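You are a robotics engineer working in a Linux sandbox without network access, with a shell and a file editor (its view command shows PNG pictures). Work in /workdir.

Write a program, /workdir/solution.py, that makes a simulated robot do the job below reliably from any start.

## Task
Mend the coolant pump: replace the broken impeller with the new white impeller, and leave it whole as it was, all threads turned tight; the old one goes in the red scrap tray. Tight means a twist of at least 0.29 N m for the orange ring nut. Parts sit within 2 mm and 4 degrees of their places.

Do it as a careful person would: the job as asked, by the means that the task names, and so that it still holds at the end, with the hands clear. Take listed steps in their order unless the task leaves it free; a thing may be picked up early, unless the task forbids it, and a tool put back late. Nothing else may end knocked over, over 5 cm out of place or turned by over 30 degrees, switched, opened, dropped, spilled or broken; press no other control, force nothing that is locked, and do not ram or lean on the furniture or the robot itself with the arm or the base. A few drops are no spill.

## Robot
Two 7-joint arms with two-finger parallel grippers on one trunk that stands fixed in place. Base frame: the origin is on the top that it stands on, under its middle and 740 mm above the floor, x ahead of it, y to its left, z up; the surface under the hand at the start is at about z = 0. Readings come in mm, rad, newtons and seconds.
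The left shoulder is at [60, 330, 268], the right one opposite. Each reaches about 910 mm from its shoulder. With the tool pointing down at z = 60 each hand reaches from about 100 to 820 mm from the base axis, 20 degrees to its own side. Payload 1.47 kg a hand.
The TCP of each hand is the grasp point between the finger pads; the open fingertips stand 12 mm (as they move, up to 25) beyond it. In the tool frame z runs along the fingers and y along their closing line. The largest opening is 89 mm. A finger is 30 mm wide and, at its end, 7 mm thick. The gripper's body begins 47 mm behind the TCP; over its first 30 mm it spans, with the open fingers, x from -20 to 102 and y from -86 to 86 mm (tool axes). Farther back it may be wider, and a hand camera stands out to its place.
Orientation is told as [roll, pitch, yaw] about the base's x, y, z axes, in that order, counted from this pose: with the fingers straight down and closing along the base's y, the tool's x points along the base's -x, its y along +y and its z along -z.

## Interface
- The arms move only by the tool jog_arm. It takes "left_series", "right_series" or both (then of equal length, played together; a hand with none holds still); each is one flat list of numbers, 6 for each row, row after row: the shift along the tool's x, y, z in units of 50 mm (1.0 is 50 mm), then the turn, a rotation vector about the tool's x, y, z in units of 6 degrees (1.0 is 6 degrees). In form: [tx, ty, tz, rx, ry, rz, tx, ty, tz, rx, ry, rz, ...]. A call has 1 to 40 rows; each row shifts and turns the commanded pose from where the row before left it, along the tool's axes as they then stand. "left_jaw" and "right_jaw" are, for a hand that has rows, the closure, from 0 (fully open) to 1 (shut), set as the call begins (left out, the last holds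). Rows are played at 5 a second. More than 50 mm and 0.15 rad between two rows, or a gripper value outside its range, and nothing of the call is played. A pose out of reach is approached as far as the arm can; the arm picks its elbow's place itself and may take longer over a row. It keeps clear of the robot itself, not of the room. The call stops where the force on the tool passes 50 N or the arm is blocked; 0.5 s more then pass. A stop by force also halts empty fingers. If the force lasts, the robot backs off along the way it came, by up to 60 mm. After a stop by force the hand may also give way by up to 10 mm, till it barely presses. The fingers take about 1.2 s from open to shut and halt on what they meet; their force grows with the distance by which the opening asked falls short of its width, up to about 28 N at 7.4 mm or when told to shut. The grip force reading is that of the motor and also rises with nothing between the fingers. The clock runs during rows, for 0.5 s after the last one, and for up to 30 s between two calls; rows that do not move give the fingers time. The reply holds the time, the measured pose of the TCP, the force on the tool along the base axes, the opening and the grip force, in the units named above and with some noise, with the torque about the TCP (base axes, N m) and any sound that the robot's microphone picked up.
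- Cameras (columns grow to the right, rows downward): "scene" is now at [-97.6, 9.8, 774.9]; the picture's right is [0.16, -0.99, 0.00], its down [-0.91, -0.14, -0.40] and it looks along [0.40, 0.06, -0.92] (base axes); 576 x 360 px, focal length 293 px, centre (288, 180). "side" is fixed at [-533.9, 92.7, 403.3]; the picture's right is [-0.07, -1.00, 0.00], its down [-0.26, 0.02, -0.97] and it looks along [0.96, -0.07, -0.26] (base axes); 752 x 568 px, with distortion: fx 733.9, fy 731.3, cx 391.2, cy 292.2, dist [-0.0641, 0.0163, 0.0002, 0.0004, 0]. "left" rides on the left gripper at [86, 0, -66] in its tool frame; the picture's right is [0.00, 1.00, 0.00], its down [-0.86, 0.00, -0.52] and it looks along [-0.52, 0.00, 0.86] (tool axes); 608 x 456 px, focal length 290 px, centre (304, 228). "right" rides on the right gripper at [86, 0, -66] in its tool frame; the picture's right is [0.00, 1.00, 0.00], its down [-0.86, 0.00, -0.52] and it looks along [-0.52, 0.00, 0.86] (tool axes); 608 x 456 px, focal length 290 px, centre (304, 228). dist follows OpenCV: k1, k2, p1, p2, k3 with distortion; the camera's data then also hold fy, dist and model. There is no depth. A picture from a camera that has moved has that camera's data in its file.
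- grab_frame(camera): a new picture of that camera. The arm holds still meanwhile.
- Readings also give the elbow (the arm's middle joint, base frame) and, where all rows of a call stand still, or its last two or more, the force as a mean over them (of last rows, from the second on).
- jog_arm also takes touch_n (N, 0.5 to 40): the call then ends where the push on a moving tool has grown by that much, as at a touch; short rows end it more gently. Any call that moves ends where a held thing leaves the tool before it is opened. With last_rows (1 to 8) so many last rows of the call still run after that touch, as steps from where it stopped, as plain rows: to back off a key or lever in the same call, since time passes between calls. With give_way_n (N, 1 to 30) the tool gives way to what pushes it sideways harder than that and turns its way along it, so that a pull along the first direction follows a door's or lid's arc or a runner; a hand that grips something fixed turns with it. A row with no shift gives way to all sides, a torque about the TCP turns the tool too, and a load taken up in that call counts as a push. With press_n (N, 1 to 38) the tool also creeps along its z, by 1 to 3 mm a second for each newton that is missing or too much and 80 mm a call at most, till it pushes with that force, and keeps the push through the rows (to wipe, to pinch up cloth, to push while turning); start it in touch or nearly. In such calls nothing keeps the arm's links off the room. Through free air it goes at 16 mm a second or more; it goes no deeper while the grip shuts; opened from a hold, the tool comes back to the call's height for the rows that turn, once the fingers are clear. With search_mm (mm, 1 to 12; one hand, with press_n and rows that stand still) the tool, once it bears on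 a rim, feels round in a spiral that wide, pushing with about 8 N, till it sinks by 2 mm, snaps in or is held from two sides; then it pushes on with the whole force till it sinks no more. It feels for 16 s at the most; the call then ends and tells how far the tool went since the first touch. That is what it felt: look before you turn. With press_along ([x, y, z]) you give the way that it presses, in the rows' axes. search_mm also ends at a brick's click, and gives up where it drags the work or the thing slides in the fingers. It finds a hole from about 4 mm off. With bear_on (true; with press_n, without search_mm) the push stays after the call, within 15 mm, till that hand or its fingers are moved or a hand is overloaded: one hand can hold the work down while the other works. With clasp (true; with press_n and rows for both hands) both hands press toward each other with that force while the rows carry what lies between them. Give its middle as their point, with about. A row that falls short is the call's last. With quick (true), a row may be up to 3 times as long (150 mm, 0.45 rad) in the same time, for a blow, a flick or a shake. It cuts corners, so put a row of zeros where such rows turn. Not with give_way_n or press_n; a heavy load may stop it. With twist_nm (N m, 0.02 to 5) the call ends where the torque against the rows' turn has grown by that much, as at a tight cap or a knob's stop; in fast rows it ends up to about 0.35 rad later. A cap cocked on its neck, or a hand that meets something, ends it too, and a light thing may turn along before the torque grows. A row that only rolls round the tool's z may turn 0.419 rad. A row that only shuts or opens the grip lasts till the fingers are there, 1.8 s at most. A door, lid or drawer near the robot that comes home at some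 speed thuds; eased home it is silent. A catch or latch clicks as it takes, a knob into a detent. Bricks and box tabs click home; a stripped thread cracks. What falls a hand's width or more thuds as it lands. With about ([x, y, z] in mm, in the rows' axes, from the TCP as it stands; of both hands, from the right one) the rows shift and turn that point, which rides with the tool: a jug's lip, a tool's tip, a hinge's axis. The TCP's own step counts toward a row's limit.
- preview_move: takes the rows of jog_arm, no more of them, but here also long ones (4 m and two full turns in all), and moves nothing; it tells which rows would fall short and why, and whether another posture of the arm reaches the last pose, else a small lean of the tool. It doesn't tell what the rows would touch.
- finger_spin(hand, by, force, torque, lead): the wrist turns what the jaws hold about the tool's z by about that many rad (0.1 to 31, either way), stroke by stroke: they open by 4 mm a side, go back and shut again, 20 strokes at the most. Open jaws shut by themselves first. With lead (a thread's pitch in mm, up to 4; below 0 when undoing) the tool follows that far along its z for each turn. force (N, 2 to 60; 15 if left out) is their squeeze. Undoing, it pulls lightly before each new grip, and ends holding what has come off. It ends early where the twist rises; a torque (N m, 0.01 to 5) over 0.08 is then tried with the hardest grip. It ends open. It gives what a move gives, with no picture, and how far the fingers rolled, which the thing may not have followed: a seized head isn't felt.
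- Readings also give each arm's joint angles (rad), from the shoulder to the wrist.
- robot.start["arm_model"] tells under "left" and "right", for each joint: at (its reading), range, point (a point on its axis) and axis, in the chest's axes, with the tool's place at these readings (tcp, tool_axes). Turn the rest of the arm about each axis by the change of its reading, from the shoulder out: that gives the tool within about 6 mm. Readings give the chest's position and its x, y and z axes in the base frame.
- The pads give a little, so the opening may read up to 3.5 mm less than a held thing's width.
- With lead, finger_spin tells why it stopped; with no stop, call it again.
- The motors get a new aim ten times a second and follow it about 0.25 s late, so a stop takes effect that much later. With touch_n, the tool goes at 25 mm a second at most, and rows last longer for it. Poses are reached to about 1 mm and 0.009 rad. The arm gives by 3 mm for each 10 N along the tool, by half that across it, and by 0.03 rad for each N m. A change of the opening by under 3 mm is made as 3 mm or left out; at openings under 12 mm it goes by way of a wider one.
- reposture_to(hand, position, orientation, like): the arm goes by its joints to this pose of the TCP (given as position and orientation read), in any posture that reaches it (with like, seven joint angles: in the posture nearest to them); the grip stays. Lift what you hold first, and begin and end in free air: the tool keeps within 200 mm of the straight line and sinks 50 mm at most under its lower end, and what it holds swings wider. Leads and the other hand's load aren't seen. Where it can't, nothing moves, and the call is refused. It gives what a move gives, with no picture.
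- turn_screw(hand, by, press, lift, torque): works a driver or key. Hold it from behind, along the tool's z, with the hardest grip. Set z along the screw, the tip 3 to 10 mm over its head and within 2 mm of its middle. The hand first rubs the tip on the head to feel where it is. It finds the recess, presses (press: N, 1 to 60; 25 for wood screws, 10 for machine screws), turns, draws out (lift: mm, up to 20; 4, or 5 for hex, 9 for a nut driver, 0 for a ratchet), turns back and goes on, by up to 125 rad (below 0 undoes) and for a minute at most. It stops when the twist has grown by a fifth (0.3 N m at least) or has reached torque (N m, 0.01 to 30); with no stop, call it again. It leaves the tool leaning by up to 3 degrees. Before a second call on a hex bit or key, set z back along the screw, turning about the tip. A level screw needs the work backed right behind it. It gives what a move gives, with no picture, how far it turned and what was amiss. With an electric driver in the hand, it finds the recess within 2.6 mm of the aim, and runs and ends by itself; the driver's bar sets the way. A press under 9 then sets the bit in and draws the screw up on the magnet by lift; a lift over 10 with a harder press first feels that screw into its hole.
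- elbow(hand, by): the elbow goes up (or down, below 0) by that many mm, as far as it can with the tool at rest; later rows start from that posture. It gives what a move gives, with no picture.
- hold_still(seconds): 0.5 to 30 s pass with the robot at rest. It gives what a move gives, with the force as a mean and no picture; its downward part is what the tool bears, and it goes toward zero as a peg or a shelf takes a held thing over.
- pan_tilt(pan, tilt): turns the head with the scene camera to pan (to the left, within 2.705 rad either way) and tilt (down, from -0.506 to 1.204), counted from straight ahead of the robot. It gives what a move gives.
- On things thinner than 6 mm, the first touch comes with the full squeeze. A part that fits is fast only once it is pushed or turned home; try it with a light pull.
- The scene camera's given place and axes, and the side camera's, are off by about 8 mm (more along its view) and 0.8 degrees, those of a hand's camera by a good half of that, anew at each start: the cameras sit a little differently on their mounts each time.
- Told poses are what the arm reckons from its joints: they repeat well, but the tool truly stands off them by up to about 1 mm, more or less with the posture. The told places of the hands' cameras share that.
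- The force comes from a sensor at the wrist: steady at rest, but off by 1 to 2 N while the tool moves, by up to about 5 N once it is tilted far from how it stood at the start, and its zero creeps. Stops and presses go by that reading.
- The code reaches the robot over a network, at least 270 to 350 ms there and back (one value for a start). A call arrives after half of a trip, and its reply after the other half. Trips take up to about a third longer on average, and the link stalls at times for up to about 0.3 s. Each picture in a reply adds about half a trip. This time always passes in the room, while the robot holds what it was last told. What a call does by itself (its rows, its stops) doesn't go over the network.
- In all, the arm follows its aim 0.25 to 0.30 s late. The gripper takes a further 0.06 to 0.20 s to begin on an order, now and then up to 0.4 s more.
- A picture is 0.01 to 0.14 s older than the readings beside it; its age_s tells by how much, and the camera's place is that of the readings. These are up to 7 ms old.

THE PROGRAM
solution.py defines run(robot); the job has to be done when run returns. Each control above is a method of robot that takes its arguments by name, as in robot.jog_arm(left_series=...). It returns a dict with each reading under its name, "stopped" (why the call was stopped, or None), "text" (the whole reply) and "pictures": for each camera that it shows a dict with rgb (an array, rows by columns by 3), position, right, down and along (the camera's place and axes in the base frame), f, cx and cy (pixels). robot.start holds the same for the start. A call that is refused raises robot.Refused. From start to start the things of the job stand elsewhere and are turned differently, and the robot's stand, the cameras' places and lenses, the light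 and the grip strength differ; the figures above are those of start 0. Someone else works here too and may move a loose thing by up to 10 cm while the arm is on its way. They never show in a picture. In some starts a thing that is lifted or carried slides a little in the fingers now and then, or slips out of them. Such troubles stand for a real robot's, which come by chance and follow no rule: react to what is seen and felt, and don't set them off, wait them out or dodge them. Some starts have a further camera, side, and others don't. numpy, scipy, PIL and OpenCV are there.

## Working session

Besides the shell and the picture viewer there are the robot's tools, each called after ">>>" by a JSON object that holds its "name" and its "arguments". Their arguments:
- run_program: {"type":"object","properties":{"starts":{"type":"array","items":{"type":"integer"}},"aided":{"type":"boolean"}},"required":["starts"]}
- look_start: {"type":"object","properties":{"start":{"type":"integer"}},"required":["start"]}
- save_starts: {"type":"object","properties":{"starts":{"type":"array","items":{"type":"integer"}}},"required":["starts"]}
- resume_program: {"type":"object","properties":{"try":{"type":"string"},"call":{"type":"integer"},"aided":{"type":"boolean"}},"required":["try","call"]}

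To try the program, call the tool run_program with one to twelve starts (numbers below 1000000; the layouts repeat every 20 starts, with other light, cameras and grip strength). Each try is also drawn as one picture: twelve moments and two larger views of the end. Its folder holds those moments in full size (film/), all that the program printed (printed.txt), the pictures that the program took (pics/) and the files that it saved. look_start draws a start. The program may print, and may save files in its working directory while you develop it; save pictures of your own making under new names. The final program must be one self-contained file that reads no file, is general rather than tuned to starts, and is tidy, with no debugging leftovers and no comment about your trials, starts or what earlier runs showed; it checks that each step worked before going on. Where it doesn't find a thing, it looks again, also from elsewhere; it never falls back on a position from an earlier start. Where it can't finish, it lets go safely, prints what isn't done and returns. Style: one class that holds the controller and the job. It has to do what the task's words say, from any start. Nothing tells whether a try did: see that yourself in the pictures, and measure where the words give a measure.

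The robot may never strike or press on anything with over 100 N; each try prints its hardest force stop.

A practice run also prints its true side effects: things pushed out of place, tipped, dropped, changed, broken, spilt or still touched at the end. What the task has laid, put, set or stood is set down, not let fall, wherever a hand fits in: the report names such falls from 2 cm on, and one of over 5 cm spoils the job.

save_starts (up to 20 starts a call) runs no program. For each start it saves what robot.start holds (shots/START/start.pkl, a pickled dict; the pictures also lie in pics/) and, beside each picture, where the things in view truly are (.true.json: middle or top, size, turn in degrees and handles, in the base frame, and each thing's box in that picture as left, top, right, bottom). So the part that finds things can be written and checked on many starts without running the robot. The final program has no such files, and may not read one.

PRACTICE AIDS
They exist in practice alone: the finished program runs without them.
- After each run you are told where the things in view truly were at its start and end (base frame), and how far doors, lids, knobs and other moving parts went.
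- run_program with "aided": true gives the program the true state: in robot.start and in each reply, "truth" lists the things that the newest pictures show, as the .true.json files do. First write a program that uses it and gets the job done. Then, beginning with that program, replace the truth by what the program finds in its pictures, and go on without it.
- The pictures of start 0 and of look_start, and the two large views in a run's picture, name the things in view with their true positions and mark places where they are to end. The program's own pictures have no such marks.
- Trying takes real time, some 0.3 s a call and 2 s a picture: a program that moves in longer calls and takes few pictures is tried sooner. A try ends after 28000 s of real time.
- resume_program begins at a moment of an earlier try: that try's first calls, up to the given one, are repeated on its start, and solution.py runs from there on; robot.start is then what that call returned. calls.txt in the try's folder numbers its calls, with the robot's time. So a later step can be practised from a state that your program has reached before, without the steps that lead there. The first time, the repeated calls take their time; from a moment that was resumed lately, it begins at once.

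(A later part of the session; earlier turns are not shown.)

>>> {"name": "run_program", "arguments": {"starts": [0,1,2,3,4,5,8,10,13,15,16,19], "aided": true}}

```text
start 0: the program ran to its end; ended at 571 s after 343 calls; force stops 0; side effects: none; picture: runs/016_start0/film.png
truly, at the start (base frame, mm): white impeller middle [103.0, -179.0, 27.0], turned -156.0 degrees; grey inlet cover middle [226.0, 57.0, 135.0], turned -135.0 degrees; orange ring nut middle [226.0, 57.0, 120.0], turned -135.0 degrees; red scrap tray top [382.0, 212.0, 4.0], turned -135.0 degrees; leaflet middle [591.0, 56.0, 133.0], turned -139.0 degrees; red scrap tray middle [382.0, 212.0, 15.0], turned -135.0 degrees
truly, at the end (base frame, mm): white impeller middle [227.0, 56.0, 111.0], turned -124.0 degrees; grey inlet cover middle [226.0, 57.0, 135.0], turned -97.0 degrees; orange ring nut middle [226.0, 57.0, 120.0], turned -161.0 degrees; broken impeller middle [381.0, 216.0, 31.0], turned -135.0 degrees; red scrap tray top [382.0, 212.0, 4.0], turned -135.0 degrees
done 571

start 1: the program ran to its end; ended at 606 s after 272 calls; force stops 0; side effects: none; picture: runs/016_start1/film.png
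truly, at the start (base frame, mm): white impeller middle [162.0, 111.0, 27.0], turned 162.0 degrees; grey inlet cover middle [156.0, -14.0, 135.0], turned -135.0 degrees; orange ring nut middle [156.0, -14.0, 120.0], turned -135.0 degrees; red scrap tray top [311.0, 141.0, 4.0], turned -135.0 degrees; leaflet middle [562.0, 28.0, 133.0], turned -130.0 degrees; red scrap tray middle [311.0, 141.0, 15.0], turned -135.0 degrees
truly, at the end (base frame, mm): white impeller middle [162.0, 111.0, 27.0], turned 162.0 degrees; grey inlet cover middle [272.0, -69.0, 21.0], turned 165.0 degrees; orange ring nut middle [181.0, -159.0, 9.0], turned -107.0 degrees; broken impeller middle [156.0, -17.0, 127.0], turned -78.0 degrees; red scrap tray top [311.0, 141.0, 4.0], turned -135.0 degrees
NOT DONE 606

start 2: the program ran to its end; ended at 593 s after 347 calls; force stops 0; side effects: none; picture: runs/016_start2/film.png
truly, at the start (base frame, mm): white impeller middle [86.0, 87.0, 27.0], turned -14.0 degrees; grey inlet cover middle [226.0, 57.0, 135.0], turned -135.0 degrees; orange ring nut middle [226.0, 57.0, 120.0], turned -135.0 degrees; red scrap tray top [382.0, 212.0, 4.0], turned -135.0 degrees; leaflet middle [530.0, 63.0, 133.0], turned -125.0 degrees; red scrap tray middle [382.0, 212.0, 15.0], turned -135.0 degrees
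truly, at the end (base frame, mm): white impeller middle [226.0, 57.0, 111.0], turned 16.0 degrees; grey inlet cover middle [226.0, 57.0, 135.0], turned -158.0 degrees; orange ring nut middle [226.0, 57.0, 120.0], turned -125.0 degrees; broken impeller middle [379.0, 212.0, 31.0], turned 111.0 degrees; red scrap tray top [382.0, 212.0, 4.0], turned -135.0 degrees
done 593

start 3: the program ran to its end; ended at 316 s after 185 calls; force stops 0; side effects: none; picture: runs/016_start3/film.png
truly, at the start (base frame, mm): white impeller middle [195.0, -133.0, 27.0], turned 155.0 degrees; grey inlet cover middle [170.0, 0.0, 135.0], turned -90.0 degrees; orange ring nut middle [170.0, 0.0, 120.0], turned -90.0 degrees; red scrap tray top [170.0, 220.0, 4.0], turned -90.0 degrees; leaflet middle [450.0, 357.0, 133.0], turned -64.0 degrees; red scrap tray middle [170.0, 220.0, 15.0], turned -90.0 degrees
truly, at the end (base frame, mm): white impeller middle [195.0, -133.0, 27.0], turned 155.0 degrees; grey inlet cover middle [293.0, 60.0, 21.0], turned -90.0 degrees; orange ring nut middle [212.0, 63.0, 14.0], turned -110.0 degrees; broken impeller middle [170.0, 0.0, 111.0], turned -90.0 degrees; red scrap tray top [170.0, 220.0, 4.0], turned -90.0 degrees
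NOT DONE 316

start 4: the program ran to its end; ended at 710 s after 409 calls; force stops 0; side effects: none; picture: runs/016_start4/film.png
truly, at the start (base frame, mm): white impeller middle [117.0, 117.0, 27.0], turned -39.0 degrees; grey inlet cover middle [156.0, -14.0, 135.0], turned -135.0 degrees; orange ring nut middle [156.0, -14.0, 120.0], turned -135.0 degrees; red scrap tray top [311.0, 141.0, 4.0], turned -135.0 degrees; leaflet middle [599.0, 106.0, 133.0], turned -122.0 degrees; red scrap tray middle [311.0, 141.0, 15.0], turned -135.0 degrees
truly, at the end (base frame, mm): white impeller middle [155.0, -14.0, 111.0], turned 52.0 degrees; grey inlet cover middle [155.0, -14.0, 135.0], turned -135.0 degrees; orange ring nut middle [156.0, -14.0, 120.0], turned -115.0 degrees; broken impeller middle [309.0, 140.0, 31.0], turned 171.0 degrees; red scrap tray top [311.0, 141.0, 4.0], turned -135.0 degrees
done 710

start 5: the program ran to its end; ended at 508 s after 309 calls; force stops 0; side effects: none; picture: runs/016_start5/film.png
truly, at the start (base frame, mm): white impeller middle [55.0, -93.0, 27.0], turned 92.0 degrees; grey inlet cover middle [170.0, -150.0, 135.0], turned -90.0 degrees; orange ring nut middle [170.0, -150.0, 120.0], turned -90.0 degrees; red scrap tray top [170.0, 70.0, 4.0], turned -90.0 degrees; leaflet middle [442.0, 211.0, 133.0], turned -62.0 degrees; red scrap tray middle [170.0, 70.0, 15.0], turned -90.0 degrees
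truly, at the end (base frame, mm): white impeller middle [170.0, -150.0, 111.0], turned 92.0 degrees; grey inlet cover middle [170.0, -150.0, 135.0], turned -47.0 degrees; orange ring nut middle [170.0, -150.0, 120.0], turned 156.0 degrees; broken impeller middle [169.0, 71.0, 31.0], turned -150.0 degrees; red scrap tray top [170.0, 70.0, 4.0], turned -90.0 degrees
done 508

start 8: the program ran to its end; ended at 262 s after 141 calls; force stops 0; side effects: none; picture: runs/016_start8/film.png
truly, at the start (base frame, mm): white impeller middle [236.0, -185.0, 27.0], turned 74.0 degrees; grey inlet cover middle [170.0, 0.0, 135.0], turned -90.0 degrees; orange ring nut middle [170.0, 0.0, 120.0], turned -90.0 degrees; red scrap tray top [170.0, 220.0, 4.0], turned -90.0 degrees; leaflet middle [427.0, 282.0, 133.0], turned -63.0 degrees; red scrap tray middle [170.0, 220.0, 15.0], turned -90.0 degrees
truly, at the end (base frame, mm): white impeller middle [419.0, -35.0, 18.0], turned 168.0 degrees; grey inlet cover middle [289.0, 52.0, 21.0], turned -150.0 degrees; orange ring nut middle [289.0, 157.0, 9.0], turned -68.0 degrees; broken impeller middle [172.0, 220.0, 31.0], turned -120.0 degrees; red scrap tray top [170.0, 220.0, 4.0], turned -90.0 degrees
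NOT DONE 262

start 10: the program ran to its end; ended at 316 s after 184 calls; force stops 0; side effects: none; picture: runs/016_start10/film.png
truly, at the start (base frame, mm): white impeller middle [286.0, -68.0, 27.0], turned -161.0 degrees; grey inlet cover middle [226.0, 57.0, 135.0], turned -135.0 degrees; orange ring nut middle [226.0, 57.0, 120.0], turned -135.0 degrees; broken impeller middle [226.0, 57.0, 111.0], turned -135.0 degrees; red scrap tray top [382.0, 212.0, 4.0], turned -135.0 degrees; leaflet middle [589.0, 82.0, 133.0], turned -137.0 degrees; red scrap tray middle [382.0, 212.0, 15.0], turned -135.0 degrees
truly, at the end (base frame, mm): white impeller middle [274.0, -37.0, 27.0], turned 168.0 degrees; grey inlet cover middle [227.0, -101.0, 21.0], turned 16.0 degrees; orange ring nut middle [152.0, -131.0, 9.0], turned 177.0 degrees; broken impeller middle [381.0, 216.0, 31.0], turned -134.0 degrees; red scrap tray top [382.0, 212.0, 4.0], turned -135.0 degrees
NOT DONE 315

start 13: the program ran to its end; ended at 661 s after 351 calls; force stops 0; side effects: none; picture: runs/016_start13/film.png
truly, at the start (base frame, mm): white impeller middle [284.0, -56.0, 27.0], turned -141.0 degrees; grey inlet cover middle [226.0, 57.0, 135.0], turned -135.0 degrees; orange ring nut middle [226.0, 57.0, 120.0], turned -135.0 degrees; broken impeller middle [226.0, 57.0, 111.0], turned -135.0 degrees; red scrap tray top [382.0, 212.0, 4.0], turned -135.0 degrees; leaflet middle [596.0, 116.0, 133.0], turned -132.0 degrees; red scrap tray middle [382.0, 212.0, 15.0], turned -135.0 degrees
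truly, at the end (base frame, mm): white impeller middle [227.0, 56.0, 111.0], turned 146.0 degrees; grey inlet cover middle [226.0, 56.0, 135.0], turned -133.0 degrees; orange ring nut middle [288.0, -43.0, 29.0], turned 131.0 degrees; broken impeller middle [380.0, 208.0, 31.0], turned -135.0 degrees; red scrap tray top [382.0, 212.0, 4.0], turned -135.0 degrees
NOT DONE 661

start 15: the program ran to its end; ended at 263 s after 136 calls; force stops 0; side effects: none; picture: runs/016_start15/film.png
truly, at the start (base frame, mm): white impeller middle [181.0, -161.0, 27.0], turned -61.0 degrees; grey inlet cover middle [170.0, -50.0, 135.0], turned -90.0 degrees; orange ring nut middle [170.0, -50.0, 120.0], turned -90.0 degrees; red scrap tray top [170.0, 170.0, 4.0], turned -90.0 degrees; leaflet middle [446.0, 292.0, 133.0], turned -72.0 degrees; red scrap tray middle [170.0, 170.0, 15.0], turned -90.0 degrees
truly, at the end (base frame, mm): white impeller middle [181.0, -161.0, 27.0], turned -61.0 degrees; grey inlet cover middle [302.0, -148.0, 21.0], turned -113.0 degrees; orange ring nut middle [292.0, 101.0, 9.0], turned -40.0 degrees; broken impeller middle [135.0, 63.0, 20.0], turned 97.0 degrees; red scrap tray top [170.0, 170.0, 4.0], turned -90.0 degrees
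NOT DONE 263

start 16: the program ran to its end; ended at 573 s after 329 calls; force stops 0; side effects: none; picture: runs/016_start16/film.png
truly, at the start (base frame, mm): white impeller middle [131.0, 68.0, 27.0], turned 39.0 degrees; grey inlet cover middle [297.0, 127.0, 135.0], turned -135.0 degrees; orange ring nut middle [297.0, 127.0, 120.0], turned -135.0 degrees; red scrap tray top [452.0, 283.0, 4.0], turned -135.0 degrees; leaflet middle [677.0, 178.0, 133.0], turned -126.0 degrees; red scrap tray middle [452.0, 283.0, 15.0], turned -135.0 degrees
truly, at the end (base frame, mm): white impeller middle [297.0, 128.0, 111.0], turned 70.0 degrees; grey inlet cover middle [297.0, 127.0, 135.0], turned -105.0 degrees; orange ring nut middle [297.0, 127.0, 120.0], turned -105.0 degrees; broken impeller middle [453.0, 280.0, 31.0], turned -135.0 degrees; red scrap tray top [452.0, 283.0, 4.0], turned -135.0 degrees
done 573

start 19: the program ran to its end; ended at 534 s after 308 calls; force stops 0; side effects: none; picture: runs/016_start19/film.png
truly, at the start (base frame, mm): white impeller middle [39.0, -97.0, 27.0], turned 95.0 degrees; grey inlet cover middle [170.0, -50.0, 135.0], turned -90.0 degrees; orange ring nut middle [170.0, -50.0, 120.0], turned -90.0 degrees; red scrap tray top [170.0, 170.0, 4.0], turned -90.0 degrees; leaflet middle [433.0, 291.0, 133.0], turned -62.0 degrees; red scrap tray middle [170.0, 170.0, 15.0], turned -90.0 degrees
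truly, at the end (base frame, mm): white impeller middle [170.0, -50.0, 111.0], turned 96.0 degrees; grey inlet cover middle [170.0, -50.0, 135.0], turned -102.0 degrees; orange ring nut middle [170.0, -50.0, 120.0], turned -135.0 degrees; broken impeller middle [168.0, 169.0, 31.0], turned -89.0 degrees; red scrap tray top [170.0, 170.0, 4.0], turned -90.0 degrees
done 534
```

```bash
cd /workdir && ls && ls dev && wc -l dev/main.py && cat dev/mk.sh dev/rep.sh && cat dev/aid.py
```

```text
dev
pics
runs
shots
solution.py
start0
aid.py
e1.py
e2.py
e3.py
e4.py
e5.py
e6.py
e7.py
e8.py
e9.py
ed.py
fit0.py
fit1.py
lab1.py
lib.py
main.py
main_v1.py
main_v2a.py
main_v2b.py
mk.sh
model0.py
mont.py
pp.sh
rep.sh
sh.py
t_col.py
t_fake.py
t_fit.py
t_ins.py
t_load.py
t_scan.py
t_scan2.py
t_scene.py
1422 dev/main.py
#!/bin/bash
# mk.sh DROPS WHICH SEED
cd /workdir; (cat dev/main.py; echo "DROPS, WHICH, SEED = ${1:-0}, [${2:-0,1,2,3,4,5}], ${3:-0}"; cat dev/aid.py) > solution.py; python3 -c "import ast;ast.parse(open('solution.py').read())"; python3 -m pyflakes dev/main.py 2>/dev/null
#!/bin/bash
# rep.sh RUN : mishaps and oddities per start
for d in /workdir/runs/$1_start*; do echo "--- $(basename $d) $(grep -c '== STEP' $d/log.txt) steps $(tail -1 $d/log.txt | cut -c1-8)"; grep -h "Mishap\|FAILED\|on pump\|INJECTED\|REFUSED\|NONE\|first touch\|Could not\|Error${2:+\|$2}" $d/log.txt | cut -c1-${W:-150} | head -${N:-12}; done


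import pickle, time, traceback
TRUE = {"ring nut": "orange ring nut", "inlet cover": "grey inlet cover", "broken impeller": "broken impeller", "new impeller": "white impeller"}
np.set_printoptions(precision=2, suppress=True, linewidth=220)
import builtins
LOG = open("log.txt", "w", buffering=1)
def print(*a): builtins.print(*a, file=LOG)


class Spy:
    def __init__(s, robot):
        s.r = robot; s.start = robot.start; s.Refused = robot.Refused; s.n = 0; s.truth = {}; s.job = None; s.note(robot.start); s.t = 0
    def note(s, r):
        s.fresh = {o["name"]: o for o in r.get("truth") or [] if "centre" in o}
        s.truth.update(s.fresh)
    def __getattr__(s, name):
        def call(**k):
            s.n += 1
            try:
                r = getattr(s.r, name)(**k)
            except s.r.Refused as e:
                print(f"   #{s.n} {name} REFUSED {e}"); raise
            s.t = r.get("time", s.t)
            if name == "grab_frame": s.note(r); s.picture = r["pictures"][k["camera"]]
            ex = [x for x in r["text"].split("\n") if not x.startswith(("time", "left_", "right_", "chest", "head", "left joints", "right joints", "taken", "every row"))]
            if name in ("reposture_to", "elbow"):
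                h = k["hand"]; print(f"   #{s.n} {name} t={s.t} {h} p={r[h + '_position']}")
            if ex and name != "hold_still" and not (len(ex) == 1 and "as much as was asked" in ex[0]): print(f"   #{s.n} {name}: {' / '.join(ex)[:200]}")
            return r
        return call


class Aided(PumpRepair):
    shots = []
    def say(s, *a): print(f"#{s.robot.n} t={s.robot.t:.0f}", *a)
    def photo(s, camera=None):
        v = super().photo(camera); p = dict(s.robot.picture); p["rgb"] = cv2.imencode(".png", p["rgb"])[1]
        s.shots.append(dict(n=s.robot.n, picture=p, camera=camera or s.hand, state={k: x for k, x in s.state.items() if k not in ("pictures", "truth")}, truth=dict(s.robot.fresh),
                            mount=dict(s.mount), by=[f.name for f in traceback.extract_stack()[-5:-1]], pump=s.pump, held=s.held and (s.held.name, s.held.in_hand),
                            parts={p.name: (p.foot, p.axis, p.place) for p in s.parts},
                            world=pickle.dumps({k: getattr(s, k, None) for k in ("fixtures", "tray", "tray_angle", "mat", "parked", "pump_seen", "turner")})))
        return v
    def off(s, part, foot, axis):
        o = s.robot.fresh.get(TRUE[part.name]); mid = foot + axis * part.height / 2
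        return f"mid {mid.round()} tilt {np.degrees(np.arccos(np.clip(axis[2], -1, 1))):.0f}" + (f"/{o['tilt']} err {(mid - o['centre']).round(1)}" if o else "")
    def next_step(s):
        r = super().next_step(); s.say("== STEP", r and r[0]); return r
    def calibrate(s):
        super().calibrate(); t = s.robot.truth.get("orange ring nut"); s.say("mount", s.mount[s.hand][:3], s.mount[s.hand][3:] * 1000, "pump", s.pump, t and t["centre"])
    def settle(s, *a, **k):
        r = super().settle(*a, **k); s.scores.append(round(float(r[0]), 2)); return r
    scores = []
    def spot(s, view, part):
        s.scores = []; ok = super().spot(view, part); s.say("spot" if ok else "spot FAILED", part.name, s.scores, s.off(part, part.foot, part.axis)); return ok
    def spot_on_pump(s, view, part):
        s.scores = []; ok = super().spot_on_pump(view, part); s.say("on pump", ok, part.name, s.scores, ok and s.off(part, part.foot, part.axis)); return ok
    def scan(s, view, part, *a):
        s.scores = []; r = super().scan(view, part, *a); o = s.robot.fresh.get(TRUE[part.name])
        s.say("scan", part.name, sorted(s.scores)[-2:], s.off(part, *r) if r else f"none; true {o and (o['centre'], o['tilt'])}"); return r
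    def measure_load(s, *a):
        s.scores = []; p = s.held; before = p.in_hand; super().measure_load(*a)
        s.say("load" if max(s.scores) > .35 else "load FAILED", p.name, s.scores, "slid", (p.in_hand[0] - before[0]).round(1), s.off(p, *s.load()))
    def find_tray(s, view):
        ok = super().find_tray(view); o = s.robot.fresh.get("red scrap tray"); s.say("tray", ok, s.tray, round(np.degrees(s.tray_angle)), o and (o["centre"], o["yaw"])); return ok
    def travel(s, *a, **k):
        t = time.process_time(); g = super().travel(*a, **k)
        s.say("travel", s.hand, "NONE" if g is None else f"{g[:3].round()} {np.degrees(g[3:]).round()}", f"cpu {time.process_time() - t:.1f}"); return g
    def roll(s, angle, pitch=0.0, *a, **k):
        r = super().roll(angle, pitch, *a, **k)
        if pitch and angle: s.say(f"roll {angle:.2f} stop={r} z", s.read("position")[2], "F", s.read("contact_force"), "T", s.read("torque")[2])
        return r
    def tighten(s):
        s.tw = []; r = super().tighten(); s.say("TIGHTEN", r, s.tw); return r
    def twist(s):
        r = super().twist(); s.tw.append(round(float(r), 2)); return r
    def lower(s, spot, goal):
        r = super().lower(spot, goal); s.say("lowered" if r else "lower FAILED", f"high {s.height_over(spot):.1f} F", s.read("contact_force")); return r
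    def close_on(s, part):
        super().close_on(part)
        if part is not s.nut or part.place != "pump": s.say("closed", part.name, s.read("grip_width"), part.in_hand[0], "F", s.read("contact_force"))
    # ---- practice only: let go of a load on purpose, to rehearse the recovery
    drops = 0
    def put(s, place):
        if not hasattr(s, "rng"):
            s.rng = np.random.default_rng(int(abs(s.robot.start["pictures"]["scene"]["f"]) * 1000) + SEED); s.puts = 0
            s.when = sorted(s.rng.choice(WHICH, min(DROPS, len(WHICH)), replace=False))
        key = (s.held.name[:3], place)
        order = [("rin", "bench"), ("inl", "bench"), ("bro", "tray"), ("new", "pump"), ("inl", "pump"), ("rin", "pump")]
        if key in order and order.index(key) in s.when:
            s.when.remove(order.index(key)); part = s.held
            there = s.free_spots(part, [])[0] if place == "bench" else s.destination(part, place)
            here = s.pose(); u = s.rng.choice([0, s.rng.uniform(0, 1), s.rng.uniform(0, 1), 1]); xy = here[:2] + u * (there[:2] - here[:2]) + s.rng.normal(0, 8, 2)
            z = max(here[2], (here[2] if u == 0 else 175)) + s.rng.uniform(0, 25)
            s.travel(np.array([(*xy, z, y, s.rng.uniform(-.3, .3)) for y in s.around(here[3])]), 0)
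            s.say("INJECTED DROP", part.name, s.pose().round(1))
            s.state = s.robot.jog_arm(**{s.hand + "_series": [0.] * 6, s.hand + "_jaw": float(1 - (part.width + 12) / 89)}); s.shut = True
            s.play(np.zeros((1, 6)))
        super().put(place)


def run(robot):
    job = Aided(Spy(robot))
    try:
        job.mend()
        builtins.print("done" if job.tight else "NOT DONE", round(job.robot.t))
    except Exception:
        print(traceback.format_exc()[-1200:]); builtins.print("CRASH", traceback.format_exc().split("\n")[-2])
    finally:
        pickle.dump(job.shots, open("shots.pkl", "wb")); print("cpu", time.process_time())
```

```bash
cd /workdir && sed -n 1,520p dev/main.py
```

```text
"""Mend the coolant pump: open it, swap the broken impeller for the new one, close it tight.

Lengths are in mm and angles in rad. A tool pose is (x, y, z, yaw, lean): the fingers point
down, leaning about their closing line. All parts are round, so a part's pose is the middle
of its foot and its axis.
"""
import itertools
from collections import Counter
from types import SimpleNamespace

import cv2
import numpy as np
from scipy.spatial.transform import Rotation, Slerp

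UP = np.array([0.0, 0.0, 1.0])
HANDS = ("left", "right")
FULL_OPENING = 89.0
CAMERA_PLACE = np.array([86.35, 0.0, -66.25])
CAMERA_AXES = np.array([[0.0, -0.856, -0.517], [1.0, 0.0, 0.0], [0.0, -0.517, 0.856]])
UPRIGHT = np.array([1.3, -0.3, -0.75, 0.95, 0.0, 1.1, 0.0])
CRUISE = 135.0
LEANS = (0.0, -0.27, 0.27, -0.5, 0.5)
PITCH = 2.0
LOOSE = 6.0
TIGHT = 0.36
TRAY_FLOOR = 4.0

# Round shapes, in (radius, height). body: the section that hides things; rims: circles that show
# as edges; sides: cones, from one circle to another, whose flanks show as edges.
# seat: height of a part's foot in the pump, and gate: how far above that it may catch on a rim.
# shank: the stretch that the pads may take, above which
# nothing is wider. tips: how low the fingers may go on the upright part. rests: the tilts at which
# it comes to rest, and sway: from how far off it falls back to one of them. faint: the least
# agreement with a picture's edges that counts as seeing it.
NUT = dict(
    body=[(26.4, 0.3), (28.8, 0.3), (28.8, 16.5), (27, 17.6), (17.1, 17.6), (17.1, 13.3), (26.4, 13.3)],
    rims=[(26, 0), (29.2, 0), (29, 16.8), (16.87, 17.9), (16.87, 12.9)], sides=[(29.25, 2, 29.25, 16)],
    radius=29, height=18, width=57.5, opening=78, seat=111, gate=7, shank=(1, 16), tips=4,
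    rests=(0, np.pi / 2, np.pi), sway=0.12, faint=0.52)
COVER = dict(
    body=[(0, 0.3), (19.3, 0.3), (19.3, 6.1), (24.1, 6.1), (24.1, 9.5), (10.8, 9.5), (10.8, 26),
          (11.6, 33), (9.6, 40.6), (0, 40.6)],
    rims=[(8, 0), (19.6, 0), (24.4, 5.8), (24.4, 9.8), (11.1, 9.8), (9.85, 40.9), (8.03, 40.9)],
    sides=[(11.1, 12, 11.1, 24), (12, 33, 9.85, 40.5)],
    radius=24.5, height=41, width=22.5, opening=60, seat=114, gate=7, shank=(12, 35), tips=14,
    rests=(0, 1.99), sway=0.6, faint=0.46)
IMPELLER = dict(
    body=[(0, 0.3), (13.5, 0.3), (14, 1.2), (14, 19), (19, 20.3), (19, 21.7), (6.3, 21.7), (6.3, 50),
          (4.2, 52.5), (0, 52.5)],
    rims=[(13.8, 0), (19.35, 22), (4.5, 52.8)], sides=[(14.4, 2, 14.4, 17), (6.57, 31, 6.57, 50)],
    radius=19, height=53, width=12.9, opening=50, seat=84, gate=18, shank=(31, 50), tips=38,
    rests=(0, 1.31, 2.11), sway=0.26, faint=0.3)
HOUSING = dict(
    body=[(0, 0), (33, 0), (33, 72), (28, 72), (28, 105), (25, 105), (25, 118), (20.5, 118), (20.5, 101),
          (15, 101), (15, 84), (0, 84)],
    rims=[(20.2, 118.3), (21.9, 119.9), (24.15, 119.9)], sides=[], height=120)


class PumpRepair:
    def __init__(self, robot):
        self.robot = robot
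        self.state = robot.start
        self.model = robot.start["arm_model"]
        self.chest = np.array(robot.start["chest position"])
        self.hand = self.turner = self.held = None
        self.shut = self.tight = False
        self.mount = {}
        self.pump_seen = {}
        self.parked = {}
        self.fixtures = {}
        self.pump = self.tray = self.mat = None
        self.nut = SimpleNamespace(name="ring nut", **NUT)
        self.cover = SimpleNamespace(name="inlet cover", **COVER)
        self.old = SimpleNamespace(name="broken impeller", **IMPELLER)
        self.new = SimpleNamespace(name="new impeller", **IMPELLER)
        self.parts = (self.nut, self.cover, self.old, self.new)
        self.housing = SimpleNamespace(name="housing", **HOUSING)
        for shape in (*self.parts, self.housing):
            shape.foot, shape.axis, shape.last, shape.place = None, UP, None, "pump"
            shape.section = np.zeros((600, 200), np.uint8)
            cv2.fillPoly(shape.section, [np.int32(np.array(shape.body) * 4 + (0, 40.5))], 1)
        self.new.place = "bench"

    # ------------------------------------------------------------------ readings and geometry

    def read(self, name, hand=None):
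        return np.array(self.state[f"{hand or self.hand}_{name}"], float)

    def tool(self, hand=None):
        """Measured position and axes of a tool."""
        turn = Rotation.from_euler("xyz", self.read("orientation", hand)).as_matrix()
        return self.read("position", hand), turn * (-1, 1, -1)

    def pose(self):
        position, axes = self.tool()
        return np.r_[position, np.arctan2(-axes[0, 1], axes[1, 1]), np.arctan2(axes[2, 0], -axes[2, 2])]

    @staticmethod
    def axes_of(poses):
        yaw, lean = poses[..., 3], poses[..., 4]
        cy, sy, c, s = np.cos(yaw), np.sin(yaw), np.cos(lean), np.sin(lean)
        rows = [[-c * cy, -sy, -s * cy], [-c * sy, cy, -s * sy], [s, 0 * s, -c]]
        return np.moveaxis(np.array(rows), (0, 1), (-2, -1))

    @staticmethod
    def unit(vectors):
        return vectors / np.maximum(np.linalg.norm(vectors, axis=-1, keepdims=True), 1e-9)

    @staticmethod
    def finger_length(opening):
        """How far the fingertips stand beyond the TCP."""
        return np.interp(opening, [0, 30, 58, 75, 89], [25, 24.5, 21, 17.5, 12.5])

    @staticmethod
    def tilted(tilts, count):
        """Axes at some tilts from the upright, with count headings for each."""
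        return [np.array([np.sin(tilt) * np.cos(heading), np.sin(tilt) * np.sin(heading), np.cos(tilt)])
                for tilt in tilts for heading in np.arange(count if np.sin(tilt) > 0.01 else 1) * 2 * np.pi / count]

    @staticmethod
    def resting(part, spot, axis):
        """The foot of a part that has its middle over spot and its lowest point as high as spot."""
        low = min(height * axis[2] - radius * np.hypot(*axis[:2]) for radius, height in part.rims)
        return spot - np.r_[axis[:2] * part.height / 2, low]

    def ground(self, part, foot, axis):
        """The spot under the middle of a part, as high as its lowest point."""
        return foot - self.resting(part, np.zeros(3), axis)

    def load(self):
        """Foot and axis of the held part."""
        tcp, axes = self.tool()
        return tcp + axes @ self.held.in_hand[0], axes @ self.held.in_hand[1]

    def at_pump(self, spot):
        return np.linalg.norm((spot - self.pump)[:2]) < 30

    def seated(self, part, height):
        """Whether a part stands upright on the pump's axis with its foot at a height."""
        return np.linalg.norm(part.foot - self.pump - height * UP) < 2.2 and part.axis[2] > np.cos(0.06)

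    def in_tray(self, spot):
        x, y = (spot - self.tray)[:2]
        c, s = np.cos(self.tray_angle), np.sin(self.tray_angle)
        return abs(c * x + s * y) < 70 and abs(c * y - s * x) < 50

    # ------------------------------------------------------------------ arm model and clearance

    def chain(self, hand, joints):
        """Tool positions, tool axes, joint points and joint axes for many postures at once."""
        model = self.model[hand]
        turn, shift = np.tile(np.eye(3), (len(joints), 1, 1)), np.tile(self.chest, (len(joints), 1))
        points, axes = [], []
        for point, axis, angle in zip(np.array(model["point"]), self.unit(np.array(model["axis"])),
                                      (joints - model["at"]).T):
            points.append(turn @ point + shift)
            axes.append(turn @ axis)
            turn = turn @ Rotation.from_rotvec(np.outer(angle, axis)).as_matrix()
            shift = points[-1] - turn @ point
        return (turn @ np.array(model["tcp"]) + shift, turn @ np.array(model["tool_axes"]).T,
                np.stack(points, 1), np.stack(axes, 1))

    def follow(self, hand, joints, positions, axes):
        """Postures along many tool paths, moving the joints as little as possible like the arm does."""
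        joints = np.tile(joints, (len(positions), 1))
        postures = []
        for goal, goal_axes in zip(positions.swapaxes(0, 1), axes.swapaxes(0, 1)):
            for _ in range(2):
                tcp, turn, points, hinges = self.chain(hand, joints)
                jacobian = np.concatenate([np.cross(hinges, tcp[:, None] - points) / 1000, hinges], 2)
                twist = 0.5 * np.cross(turn, goal_axes, axis=1).sum(2)
                miss = np.concatenate([(goal - tcp) / 1000, twist], 1)[..., None]
                normal = jacobian.swapaxes(1, 2) @ jacobian + 1e-5 * np.eye(6)
                joints = joints + np.clip(jacobian @ np.linalg.solve(normal, miss), -0.6, 0.6)[..., 0]
            postures.append(joints)
        return np.stack(postures, 1)

    def hand_balls(self, opening, load):
        """Balls (x, y, z, radius) in the tool frame: those of the fingers and load, and the rest."""
        tip, half = self.finger_length(opening), opening / 2
        front = [(x, side * (half + 4), tip - 7, 8) for x in (-8, 8) for side in (-1, 1)]
        if load:
            foot, axis = load.in_hand
            across = np.cross(axis, (0, 1, 0))
            for ahead, aside in ((1, 0), (-1, 0), (0, 1), (0, -1)):
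                spoke = ahead * across + (0, aside, 0)
                front.append((*(foot + 9 * axis + (load.radius - 8) * spoke), 9))
        front += [(0, side * (half + 12), tip - 38, 17) for side in (-1, 1)]
        rest = [(0, side * (half / 2 + 42), -62, 22) for side in (-1, 1)]
        rest += [(86, 0, -66, 22), (58, 0, -98, 15), (-42, 0, -100, 22), (0, 0, -95, 48),
                 (0, 0, -145, 46), (0, 0, -195, 50), (0, 0, -245, 56)]
        return np.array(front), np.array(rest)

    def link_balls(self, hand, points, hinges):
        """Balls round an arm's links, from the shoulder to the wrist."""
        inward = -1 if hand == "left" else 1
        shoulder, upper, elbow, wrist = (points[:, i] for i in (1, 2, 3, 4))
        forearm = self.unit(hinges[:, 4] * np.sum(hinges[:, 4] * (elbow - wrist), 1, keepdims=True))
        balls = [(shoulder + inward * 65 * hinges[:, 1], 62), (0.4 * upper + 0.6 * shoulder, 68),
                 (0.8 * upper + 0.2 * shoulder, 60), (elbow, 65), (elbow - inward * 55 * hinges[:, 3], 62),
                 (wrist + 240 * forearm, 55), (wrist + 160 * forearm, 52), (wrist + 80 * forearm, 55),
                 (wrist, 72)]
        return np.stack([np.c_[centre, np.full(len(centre), radius)] for centre, radius in balls], 1)

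    @staticmethod
    def carry_balls(balls, positions, axes):
        centres = positions[:, None] + balls[:, :3] @ axes.swapaxes(1, 2)
        return np.concatenate([centres, np.broadcast_to(balls[:, 3:], (*centres.shape[:2], 1))], 2)

    @staticmethod
    def block(centre, top, radius=0.0, half=(0.0, 0.0), angle=0.0):
        """An upright block with rounded corners that stands on the bench."""
        return np.array([centre[0], centre[1], angle, half[0], half[1], radius, top])

    @staticmethod
    def gap_to_blocks(balls, blocks):
        gap = np.full(balls.shape[:-1], np.inf)
        for x, y, angle, length, depth, radius, top in blocks:
            dx, dy, c, s = balls[..., 0] - x, balls[..., 1] - y, np.cos(angle), np.sin(angle)
            aside = np.hypot(np.maximum(np.abs(c * dx + s * dy) - length, 0),
                             np.maximum(np.abs(c * dy - s * dx) - depth, 0)) - radius
            above = balls[..., 2] - top
            outside = np.hypot(np.maximum(aside, 0), np.maximum(above, 0))
            gap = np.minimum(gap, outside + np.minimum(np.maximum(aside, above), 0))
        return (gap - balls[..., 3]).min(-1)

    @staticmethod
    def gap_between(balls, others):
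        gap = np.full(len(balls), np.inf)
        for other in np.moveaxis(others, -2, 0):
            apart = balls[..., :3] - other[..., None, :3]
            distance = np.sqrt(np.einsum("...i,...i", apart, apart))
            gap = np.minimum(gap, (distance - balls[..., 3] - other[..., None, 3]).min(-1))
        return gap

    def room_blocks(self, spared=()):
        """What stands on the bench, but for the things named in spared."""
        blocks = [block for name, group in self.fixtures.items() if name not in spared for block in group]
        for part in self.parts:
            if part.foot is not None and part.name not in spared:
                middle = part.foot + part.axis * part.height / 2
                slant = np.hypot(*part.axis[:2])
                top = middle[2] + part.height / 2 * abs(part.axis[2]) + part.radius * slant
                blocks.append(self.block(middle, top, part.radius + 0.15 * part.height * slant))
        return blocks

    def spared(self, spot, part=None):
        """Names of the things that the fingers may come near when they work at a spot."""
        names = ["bench", part.name] if part else ["bench"]
        if self.at_pump(spot):
            names += ["pump"] + [p.name for p in self.parts if p.foot is not None and self.at_pump(p.foot)]
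        return names

    def robot_blocks(self):
        """The foot of the head's mast and the two columns that carry the arms."""
        blocks = [self.block((0, 0), 85, 50), self.block((-8, 0), 112, 28, (55, 0))]
        for hand in HANDS:
            base = self.model[hand]["point"][0]
            blocks += [self.block(base, 12, 66), self.block(base, 320, 50)]
        return blocks

    def clearance(self, hand, postures, opening, spared=()):
        """Least gaps to the room and to the robot itself for each posture."""
        tcp, axes, points, hinges = self.chain(hand, postures)
        front, rest = (self.carry_balls(b, tcp, axes) for b in self.hand_balls(opening, self.held))
        links = self.link_balls(hand, points, hinges)
        bench = [self.block((0, 0), 0, 5000)]
        loose = [name for name in spared if name not in self.fixtures]
        room = np.minimum(self.gap_to_blocks(np.concatenate([rest, links], 1), self.room_blocks(loose) + bench),
                          2 * self.gap_to_blocks(front, self.room_blocks(spared) + ([] if spared else bench)))

        other = HANDS[hand == "left"]
        far = self.link_balls(other, *self.chain(other, self.parked[other][None])[2:])[0]
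        mast = [(-0.17 * (z - 110), 0, z, 28) for z in range(130, 760, 55)]
        moving = np.concatenate([front, rest, links[:, 3:]], 1)
        own = np.minimum(self.gap_to_blocks(moving, self.robot_blocks()),
                         self.gap_between(moving, np.vstack([far, mast])))
        near_body = np.concatenate([rest, links[:, -1:]], 1)
        return room, np.minimum(own, self.gap_between(near_body, links[:, :3]))

    def strain(self, hand, joints, paths, opening, spared=(), free=0):
        """Cost of each step of many paths; infinite where the arm cannot or must not go.

        The first `free` steps travel through open air, the rest close in on the spared things.
        """
        postures = self.follow(hand, joints, paths[..., :3], self.axes_of(paths))
        low, high = np.array(self.model[hand]["range"]).T
        slack = np.minimum(postures - low, high - postures).min(2)
        tcp = self.chain(hand, postures.reshape(-1, 7))[0].reshape(*paths.shape[:2], 3)
        least = min(0.15, np.minimum(joints - low, high - joints).min() - 0.04)
        reached = (slack > least) & (np.linalg.norm(tcp - paths[..., :3], axis=2) < 4) & (postures[..., 3] > 0.6)
        reached = np.logical_and.accumulate(reached, 1)
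        cost = np.full(reached.shape, np.inf)
        travelling = np.arange(paths.shape[1]) < free
        room_now, own_now = self.clearance(hand, joints[None], opening, () if free else spared)
        for steps, names in ((reached & travelling, ()), (reached & ~travelling, spared)):
            if steps.any():
                room, own = self.clearance(hand, postures[steps], opening, names)
                tight = np.maximum(1 - room / 40, 0) ** 2 * 6 + np.maximum(1 - own / 60, 0) ** 2 * 6
                clear = (room > np.clip(room_now[0] - 1, 0, 4)) & (own > min(8, own_now[0] - 1))
                cost[steps] = np.where(clear, tight, np.inf)
        return cost + np.maximum(1 - slack / 0.45, 0) * 2

    def routes(self, hand, joints, start, goals, rise, opening, spared, extra=0.0):
        """Ways from start over to each goal and down onto it, cheapest first, as (cost, path)."""
        share = np.linspace(0, 1, 13)[1:, None]
        paths, effort = [], []
        for (goal, toll), bow, lift in itertools.product(
                zip(goals, np.broadcast_to(extra, len(goals))), (0, -90, 90), (None, 0, 70)):
            away = goal[:2] - start[:2]
            if (bow or lift is None) and np.linalg.norm(away) < 50 or (bow and lift is None):
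                continue
            over = goal + (0, 0, rise, 0, 0)
            first, last = start.copy(), goal.copy()
            first[2], last[2] = max(start[2], CRUISE), max(over[2], CRUISE)
            if lift is not None:
                first[2] = last[2] = max(first[2], last[2]) + lift
            level = first + share * (last - first)
            level[:, :2] += bow * np.sin(np.pi * share) * self.unit(away[::-1] * (1, -1))
            level[:, 2] = np.interp(share[:, 0], (0.45, 1) if first[2] > last[2] else (0, 0.55), (first[2], last[2]))
            paths.append(np.vstack([first, level, np.linspace(last, over, 4)[1:], (over + goal) / 2, goal]))
            effort.append(abs(bow) / 150 + (level[:, 2].mean() - over[2]) / 120 + 0.12 * abs(goal[3] - start[3])
                          + 3 * abs(goal[4]) + toll)
        if not paths:
            return []
        paths = np.array(paths)
        cost = self.strain(hand, joints, paths, opening, spared, free=13)
        cost = cost.max(1) + cost[:, -1] + effort
        return [(cost[i], paths[i]) for i in np.argsort(cost) if np.isfinite(cost[i])]

    # ------------------------------------------------------------------ moving

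    def rows_through(self, hand, positions, axes):
        here, here_axes = self.tool(hand)
        positions, axes = np.vstack([here, positions]), np.concatenate([[here_axes], axes])
        shifts = np.einsum("nij,ni->nj", axes[:-1], np.diff(positions, axis=0))
        turns = Rotation.from_matrix(axes[:-1].swapaxes(1, 2) @ axes[1:]).as_rotvec()
        return np.c_[shifts / 50, np.degrees(turns) / 6]

    @staticmethod
    def paced(positions, axes, step):
        """Poses at row spacing along a path, easing in and out."""
        turns = Rotation.from_matrix(axes)
        lengths = np.maximum(np.linalg.norm(np.diff(positions, axis=0), axis=1) / step,
                             (turns[:-1].inv() * turns[1:]).magnitude() / 0.14)
        marks = np.r_[0, np.cumsum(lengths + 1e-6)]
        count = int(np.ceil(marks[-1])) + 2 if marks[-1] > 0.3 else 1
        speed = np.minimum(np.minimum(np.arange(count), np.arange(count)[::-1]) + 1, 3)
        at = np.minimum(np.cumsum(speed) / speed.sum() * marks[-1], marks[-1])
        return np.transpose([np.interp(at, marks, p) for p in positions.T]), Slerp(marks, turns)(at).as_matrix()

    def play(self, rows, opening=None, **guard):
        """Play rows on the working hand. True if the guard, a touch, twist or search, ended them."""
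        for first in range(0, len(rows), 40):
            order = {f"{self.hand}_series": np.ravel(rows[first:first + 40]).tolist(), **guard}
            if opening is not None:
                order[f"{self.hand}_jaw"], self.shut = float(1 - opening / FULL_OPENING), opening == 0
            self.state = self.robot.jog_arm(**order)
            stopped = self.state["stopped"] or ""
            if self.held and ("left the tool" in stopped or abs(self.read("grip_width") - self.held.width) > 6):
                part = self.held
                part.last, part.place, self.held = self.load()[0], "astray", None
                raise RuntimeError(f"the {part.name} slipped out of the fingers")
            if stopped and guard and ("asked" in stopped or "search_mm" in guard):
                return True
            if stopped or "out of reach" in self.state["text"]:
                raise RuntimeError(f"the arm was held up: {stopped or 'out of reach'}")
        return False

    def move(self, *legs, step=40, opening=None, touch=None):
        """Go through legs, each a pose or a path, slowing down between them."""
        here, positions, axes = self.pose(), [], []
        for leg in legs:
            path = np.vstack([here, leg])
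            if np.abs(np.diff(path, axis=0)).sum() > 1e-3:
                points, turns = self.paced(path[:, :3], self.axes_of(path), step)
                positions.extend(points)
                axes.extend(turns)
            here = path[-1]
        if not positions:
            return False
        rows = self.rows_through(self.hand, positions, axes)
        return self.play(rows, opening, **({"touch_n": touch} if touch else {}))

    def lifted(self, height):
        return self.pose() + (0, 0, height, 0, 0)

    def grip(self, opening):
        self.play(np.zeros((1, 6)), opening)

    def allowed(self, path):
        """Whether the robot itself finds a path within reach and clear of its own body."""
        rows = self.rows_through(self.hand, path[:, :3], self.axes_of(path))
        reply = self.robot.preview_move(**{f"{self.hand}_series": rows.ravel().tolist()})
        return "fall short" not in reply["text"]

    def rise_to(self, height):
        """Go straight up to a height, or as near to it as the arm can."""
        for share in (1, 0.6, 0.3):
            goal = self.lifted(share * (height - self.pose()[2]))
            if height > self.pose()[2] and self.allowed(goal[None]):
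                self.move(goal, step=25)
                return

    def raise_elbow(self):
        """Bring the elbow back up when it has drifted far to one side."""
        _, _, points, _ = self.chain(self.hand, self.read("joint angles")[None])
        shoulder, elbow, wrist = points[0, [1, 3, 4]]
        line = self.unit(wrist - shoulder)
        spoke = elbow - shoulder - line * (line @ (elbow - shoulder))
        gain = np.linalg.norm(spoke) * np.hypot(*line[:2]) - spoke[2]
        if gain > 45 and abs(self.read("joint angles")[6]) < 2.1:
            self.state = self.robot.elbow(hand=self.hand, by=float(gain - 5))

    def around(self, yaw):
        return yaw + np.radians(np.arange(-300, 301, 30))

    def travel(self, goals, rise, opening=None, spared=(), extra=0.0):
        """Go to `rise` above the best of the goal poses and return that pose; None if there is no clear way."""
        self.raise_elbow()
        width = float(self.read("grip_width")) if opening is None else opening
        routes = self.routes(self.hand, self.read("joint angles"), self.pose(), goals, rise, width, spared, extra)
        refused = []
        for _, path in routes:
            if len(refused) >= 16:
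                break
            if sum(np.abs(path[-1, 3:] - end).sum() < 0.1 for end in refused) >= 2:
                continue
            if self.allowed(path):
                self.move(path[0], path[1:13], path[15], opening=opening)
                return path[-1]
            refused.append(path[-1, 3:])
        return None

    def hover(self, height):
        """Go above the pump with the fingers open."""
        goals = np.array([(*self.pump[:2], height, yaw, 0) for yaw in self.around(self.pose()[3])])
        if self.travel(goals, 0, FULL_OPENING) is None:
            raise RuntimeError("there is no clear way to the pump")

    def swing(self, hand, posture):
        """Take an arm to a posture by its joints, high above the bench."""
        tcp, axes, _, _ = self.chain(hand, posture[None])
        orientation = Rotation.from_matrix(axes[0] * (-1, 1, -1)).as_euler("xyz")
        self.state = self.robot.reposture_to(hand=hand, position=tcp[0].tolist(),
                                             orientation=orientation.tolist(), like=posture.tolist())
        if self.state["stopped"]:
            raise RuntimeError(f"the arm was held up: {self.state['stopped']}")

    def park(self, hand):
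        self.swing(hand, UPRIGHT)
        self.parked[hand] = self.read("joint angles", hand)

    def ready(self, hand):
        """A posture with the fingers pointing down well above the bench, towards the pump."""
        away = self.pump[:2] - self.model[hand]["point"][0][:2]
        heading = np.arctan2(away[1], away[0])
        joints = np.array([heading * self.model[hand]["axis"][0][2], -0.45, 0, 2.15, 0, np.pi - 1.7, 0])
        return joints, np.r_[self.chain(hand, joints[None])[0][0], heading + np.pi, 0]

    def stow(self):
        if self.hand:
            self.rise_to(340)
            self.park(self.hand)
            self.hand = None

    def use(self, hand):
        if hand != self.hand:
            self.stow()
            self.swing(hand, self.ready(hand)[0])
            self.hand = hand
        if hand not in self.mount:
            self.calibrate()
        self.pump = self.housing.foot = self.pump_seen[hand]

    def ease(self, hand, part, foot, axis=UP):
        """What it costs a hand to grip a part at some pose, for each lean of the fingers that it can."""
        joints, start = self.ready(hand)
        elbow_room = np.array([[*self.model[hand]["point"][0][:2], 450, 430]])
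        cramped = self.gap_to_blocks(elbow_room, self.fixtures.get("panel", [])) < 0
        routes = self.routes(hand, joints, start, self.grips(part, foot, axis, start[3]), 40, part.opening,
                             self.spared(foot, part), 2 * cramped)
        return {path[-1, 4]: cost for cost, path in routes[::-1]}

    def effort(self, hand, part, place):
        """What it costs a hand to take a part to a place; dear if it has to be left on the bench between."""
        taking = self.ease(hand, part, part.foot, part.axis)
        leaving = self.ease(hand, part, self.destination(part, place)) if place != "bench" else {}
        return min((cost + leaving.get(lean, 20) for lean, cost in taking.items()), default=np.inf)

    def destination(self, part, place):
        if place == "tray":
            return self.tray + TRAY_FLOOR * UP
        return self.pump + (part.seat + (LOOSE if part is self.nut else 0)) * UP

    # ------------------------------------------------------------------ pictures

    def photo(self, camera=None):
        camera = camera or self.hand
        return self.develop(self.robot.grab_frame(camera=camera)["pictures"][camera], camera)

    def develop(self, picture, camera):
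        """A picture with its camera, its edge directions and what the fingers hide."""
        view = SimpleNamespace(
            rgb=picture["rgb"], f=picture["f"], centre=np.array([picture["cx"], picture["cy"]]) - 0.5,
            told=(np.array(picture["position"]), np.c_[picture["right"], picture["down"], picture["along"]]))
        view.eye, view.axes = self.mounted(view, self.mount.get(camera, np.zeros(6)))
        soft = cv2.GaussianBlur(np.sqrt(view.rgb.astype(np.float32) / 255), (0, 0), 0.9)
        view.gx, view.gy = cv2.Sobel(soft, -1, 1, 0) / 8, cv2.Sobel(soft, -1, 0, 1) / 8
        xx, yy, xy = (cv2.GaussianBlur((a * b).sum(2), (0, 0), 0.8)
                      for a, b in ((view.gx, view.gx), (view.gy, view.gy), (view.gx, view.gy)))
        view.noise = max(float(np.sqrt(np.median(xx + yy))), 0.001)
        view.grain = np.dstack([xx - yy, 2 * xy]) / (xx + yy + (2.5 * view.noise) ** 2)[..., None]
        view.hidden = np.ones(view.rgb.shape[:2], np.uint8)
        view.hidden[3:-3, 3:-3] = 0
        if camera in HANDS:
            view.tool_axes = view.told[1] @ CAMERA_AXES.T
            view.tcp = view.told[0] - view.tool_axes @ CAMERA_PLACE
            self.hide_fingers(view, float(self.read("grip_width", camera)), 3 if camera in self.mount else 31)
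        view.grain[view.hidden > 0] = 0
```

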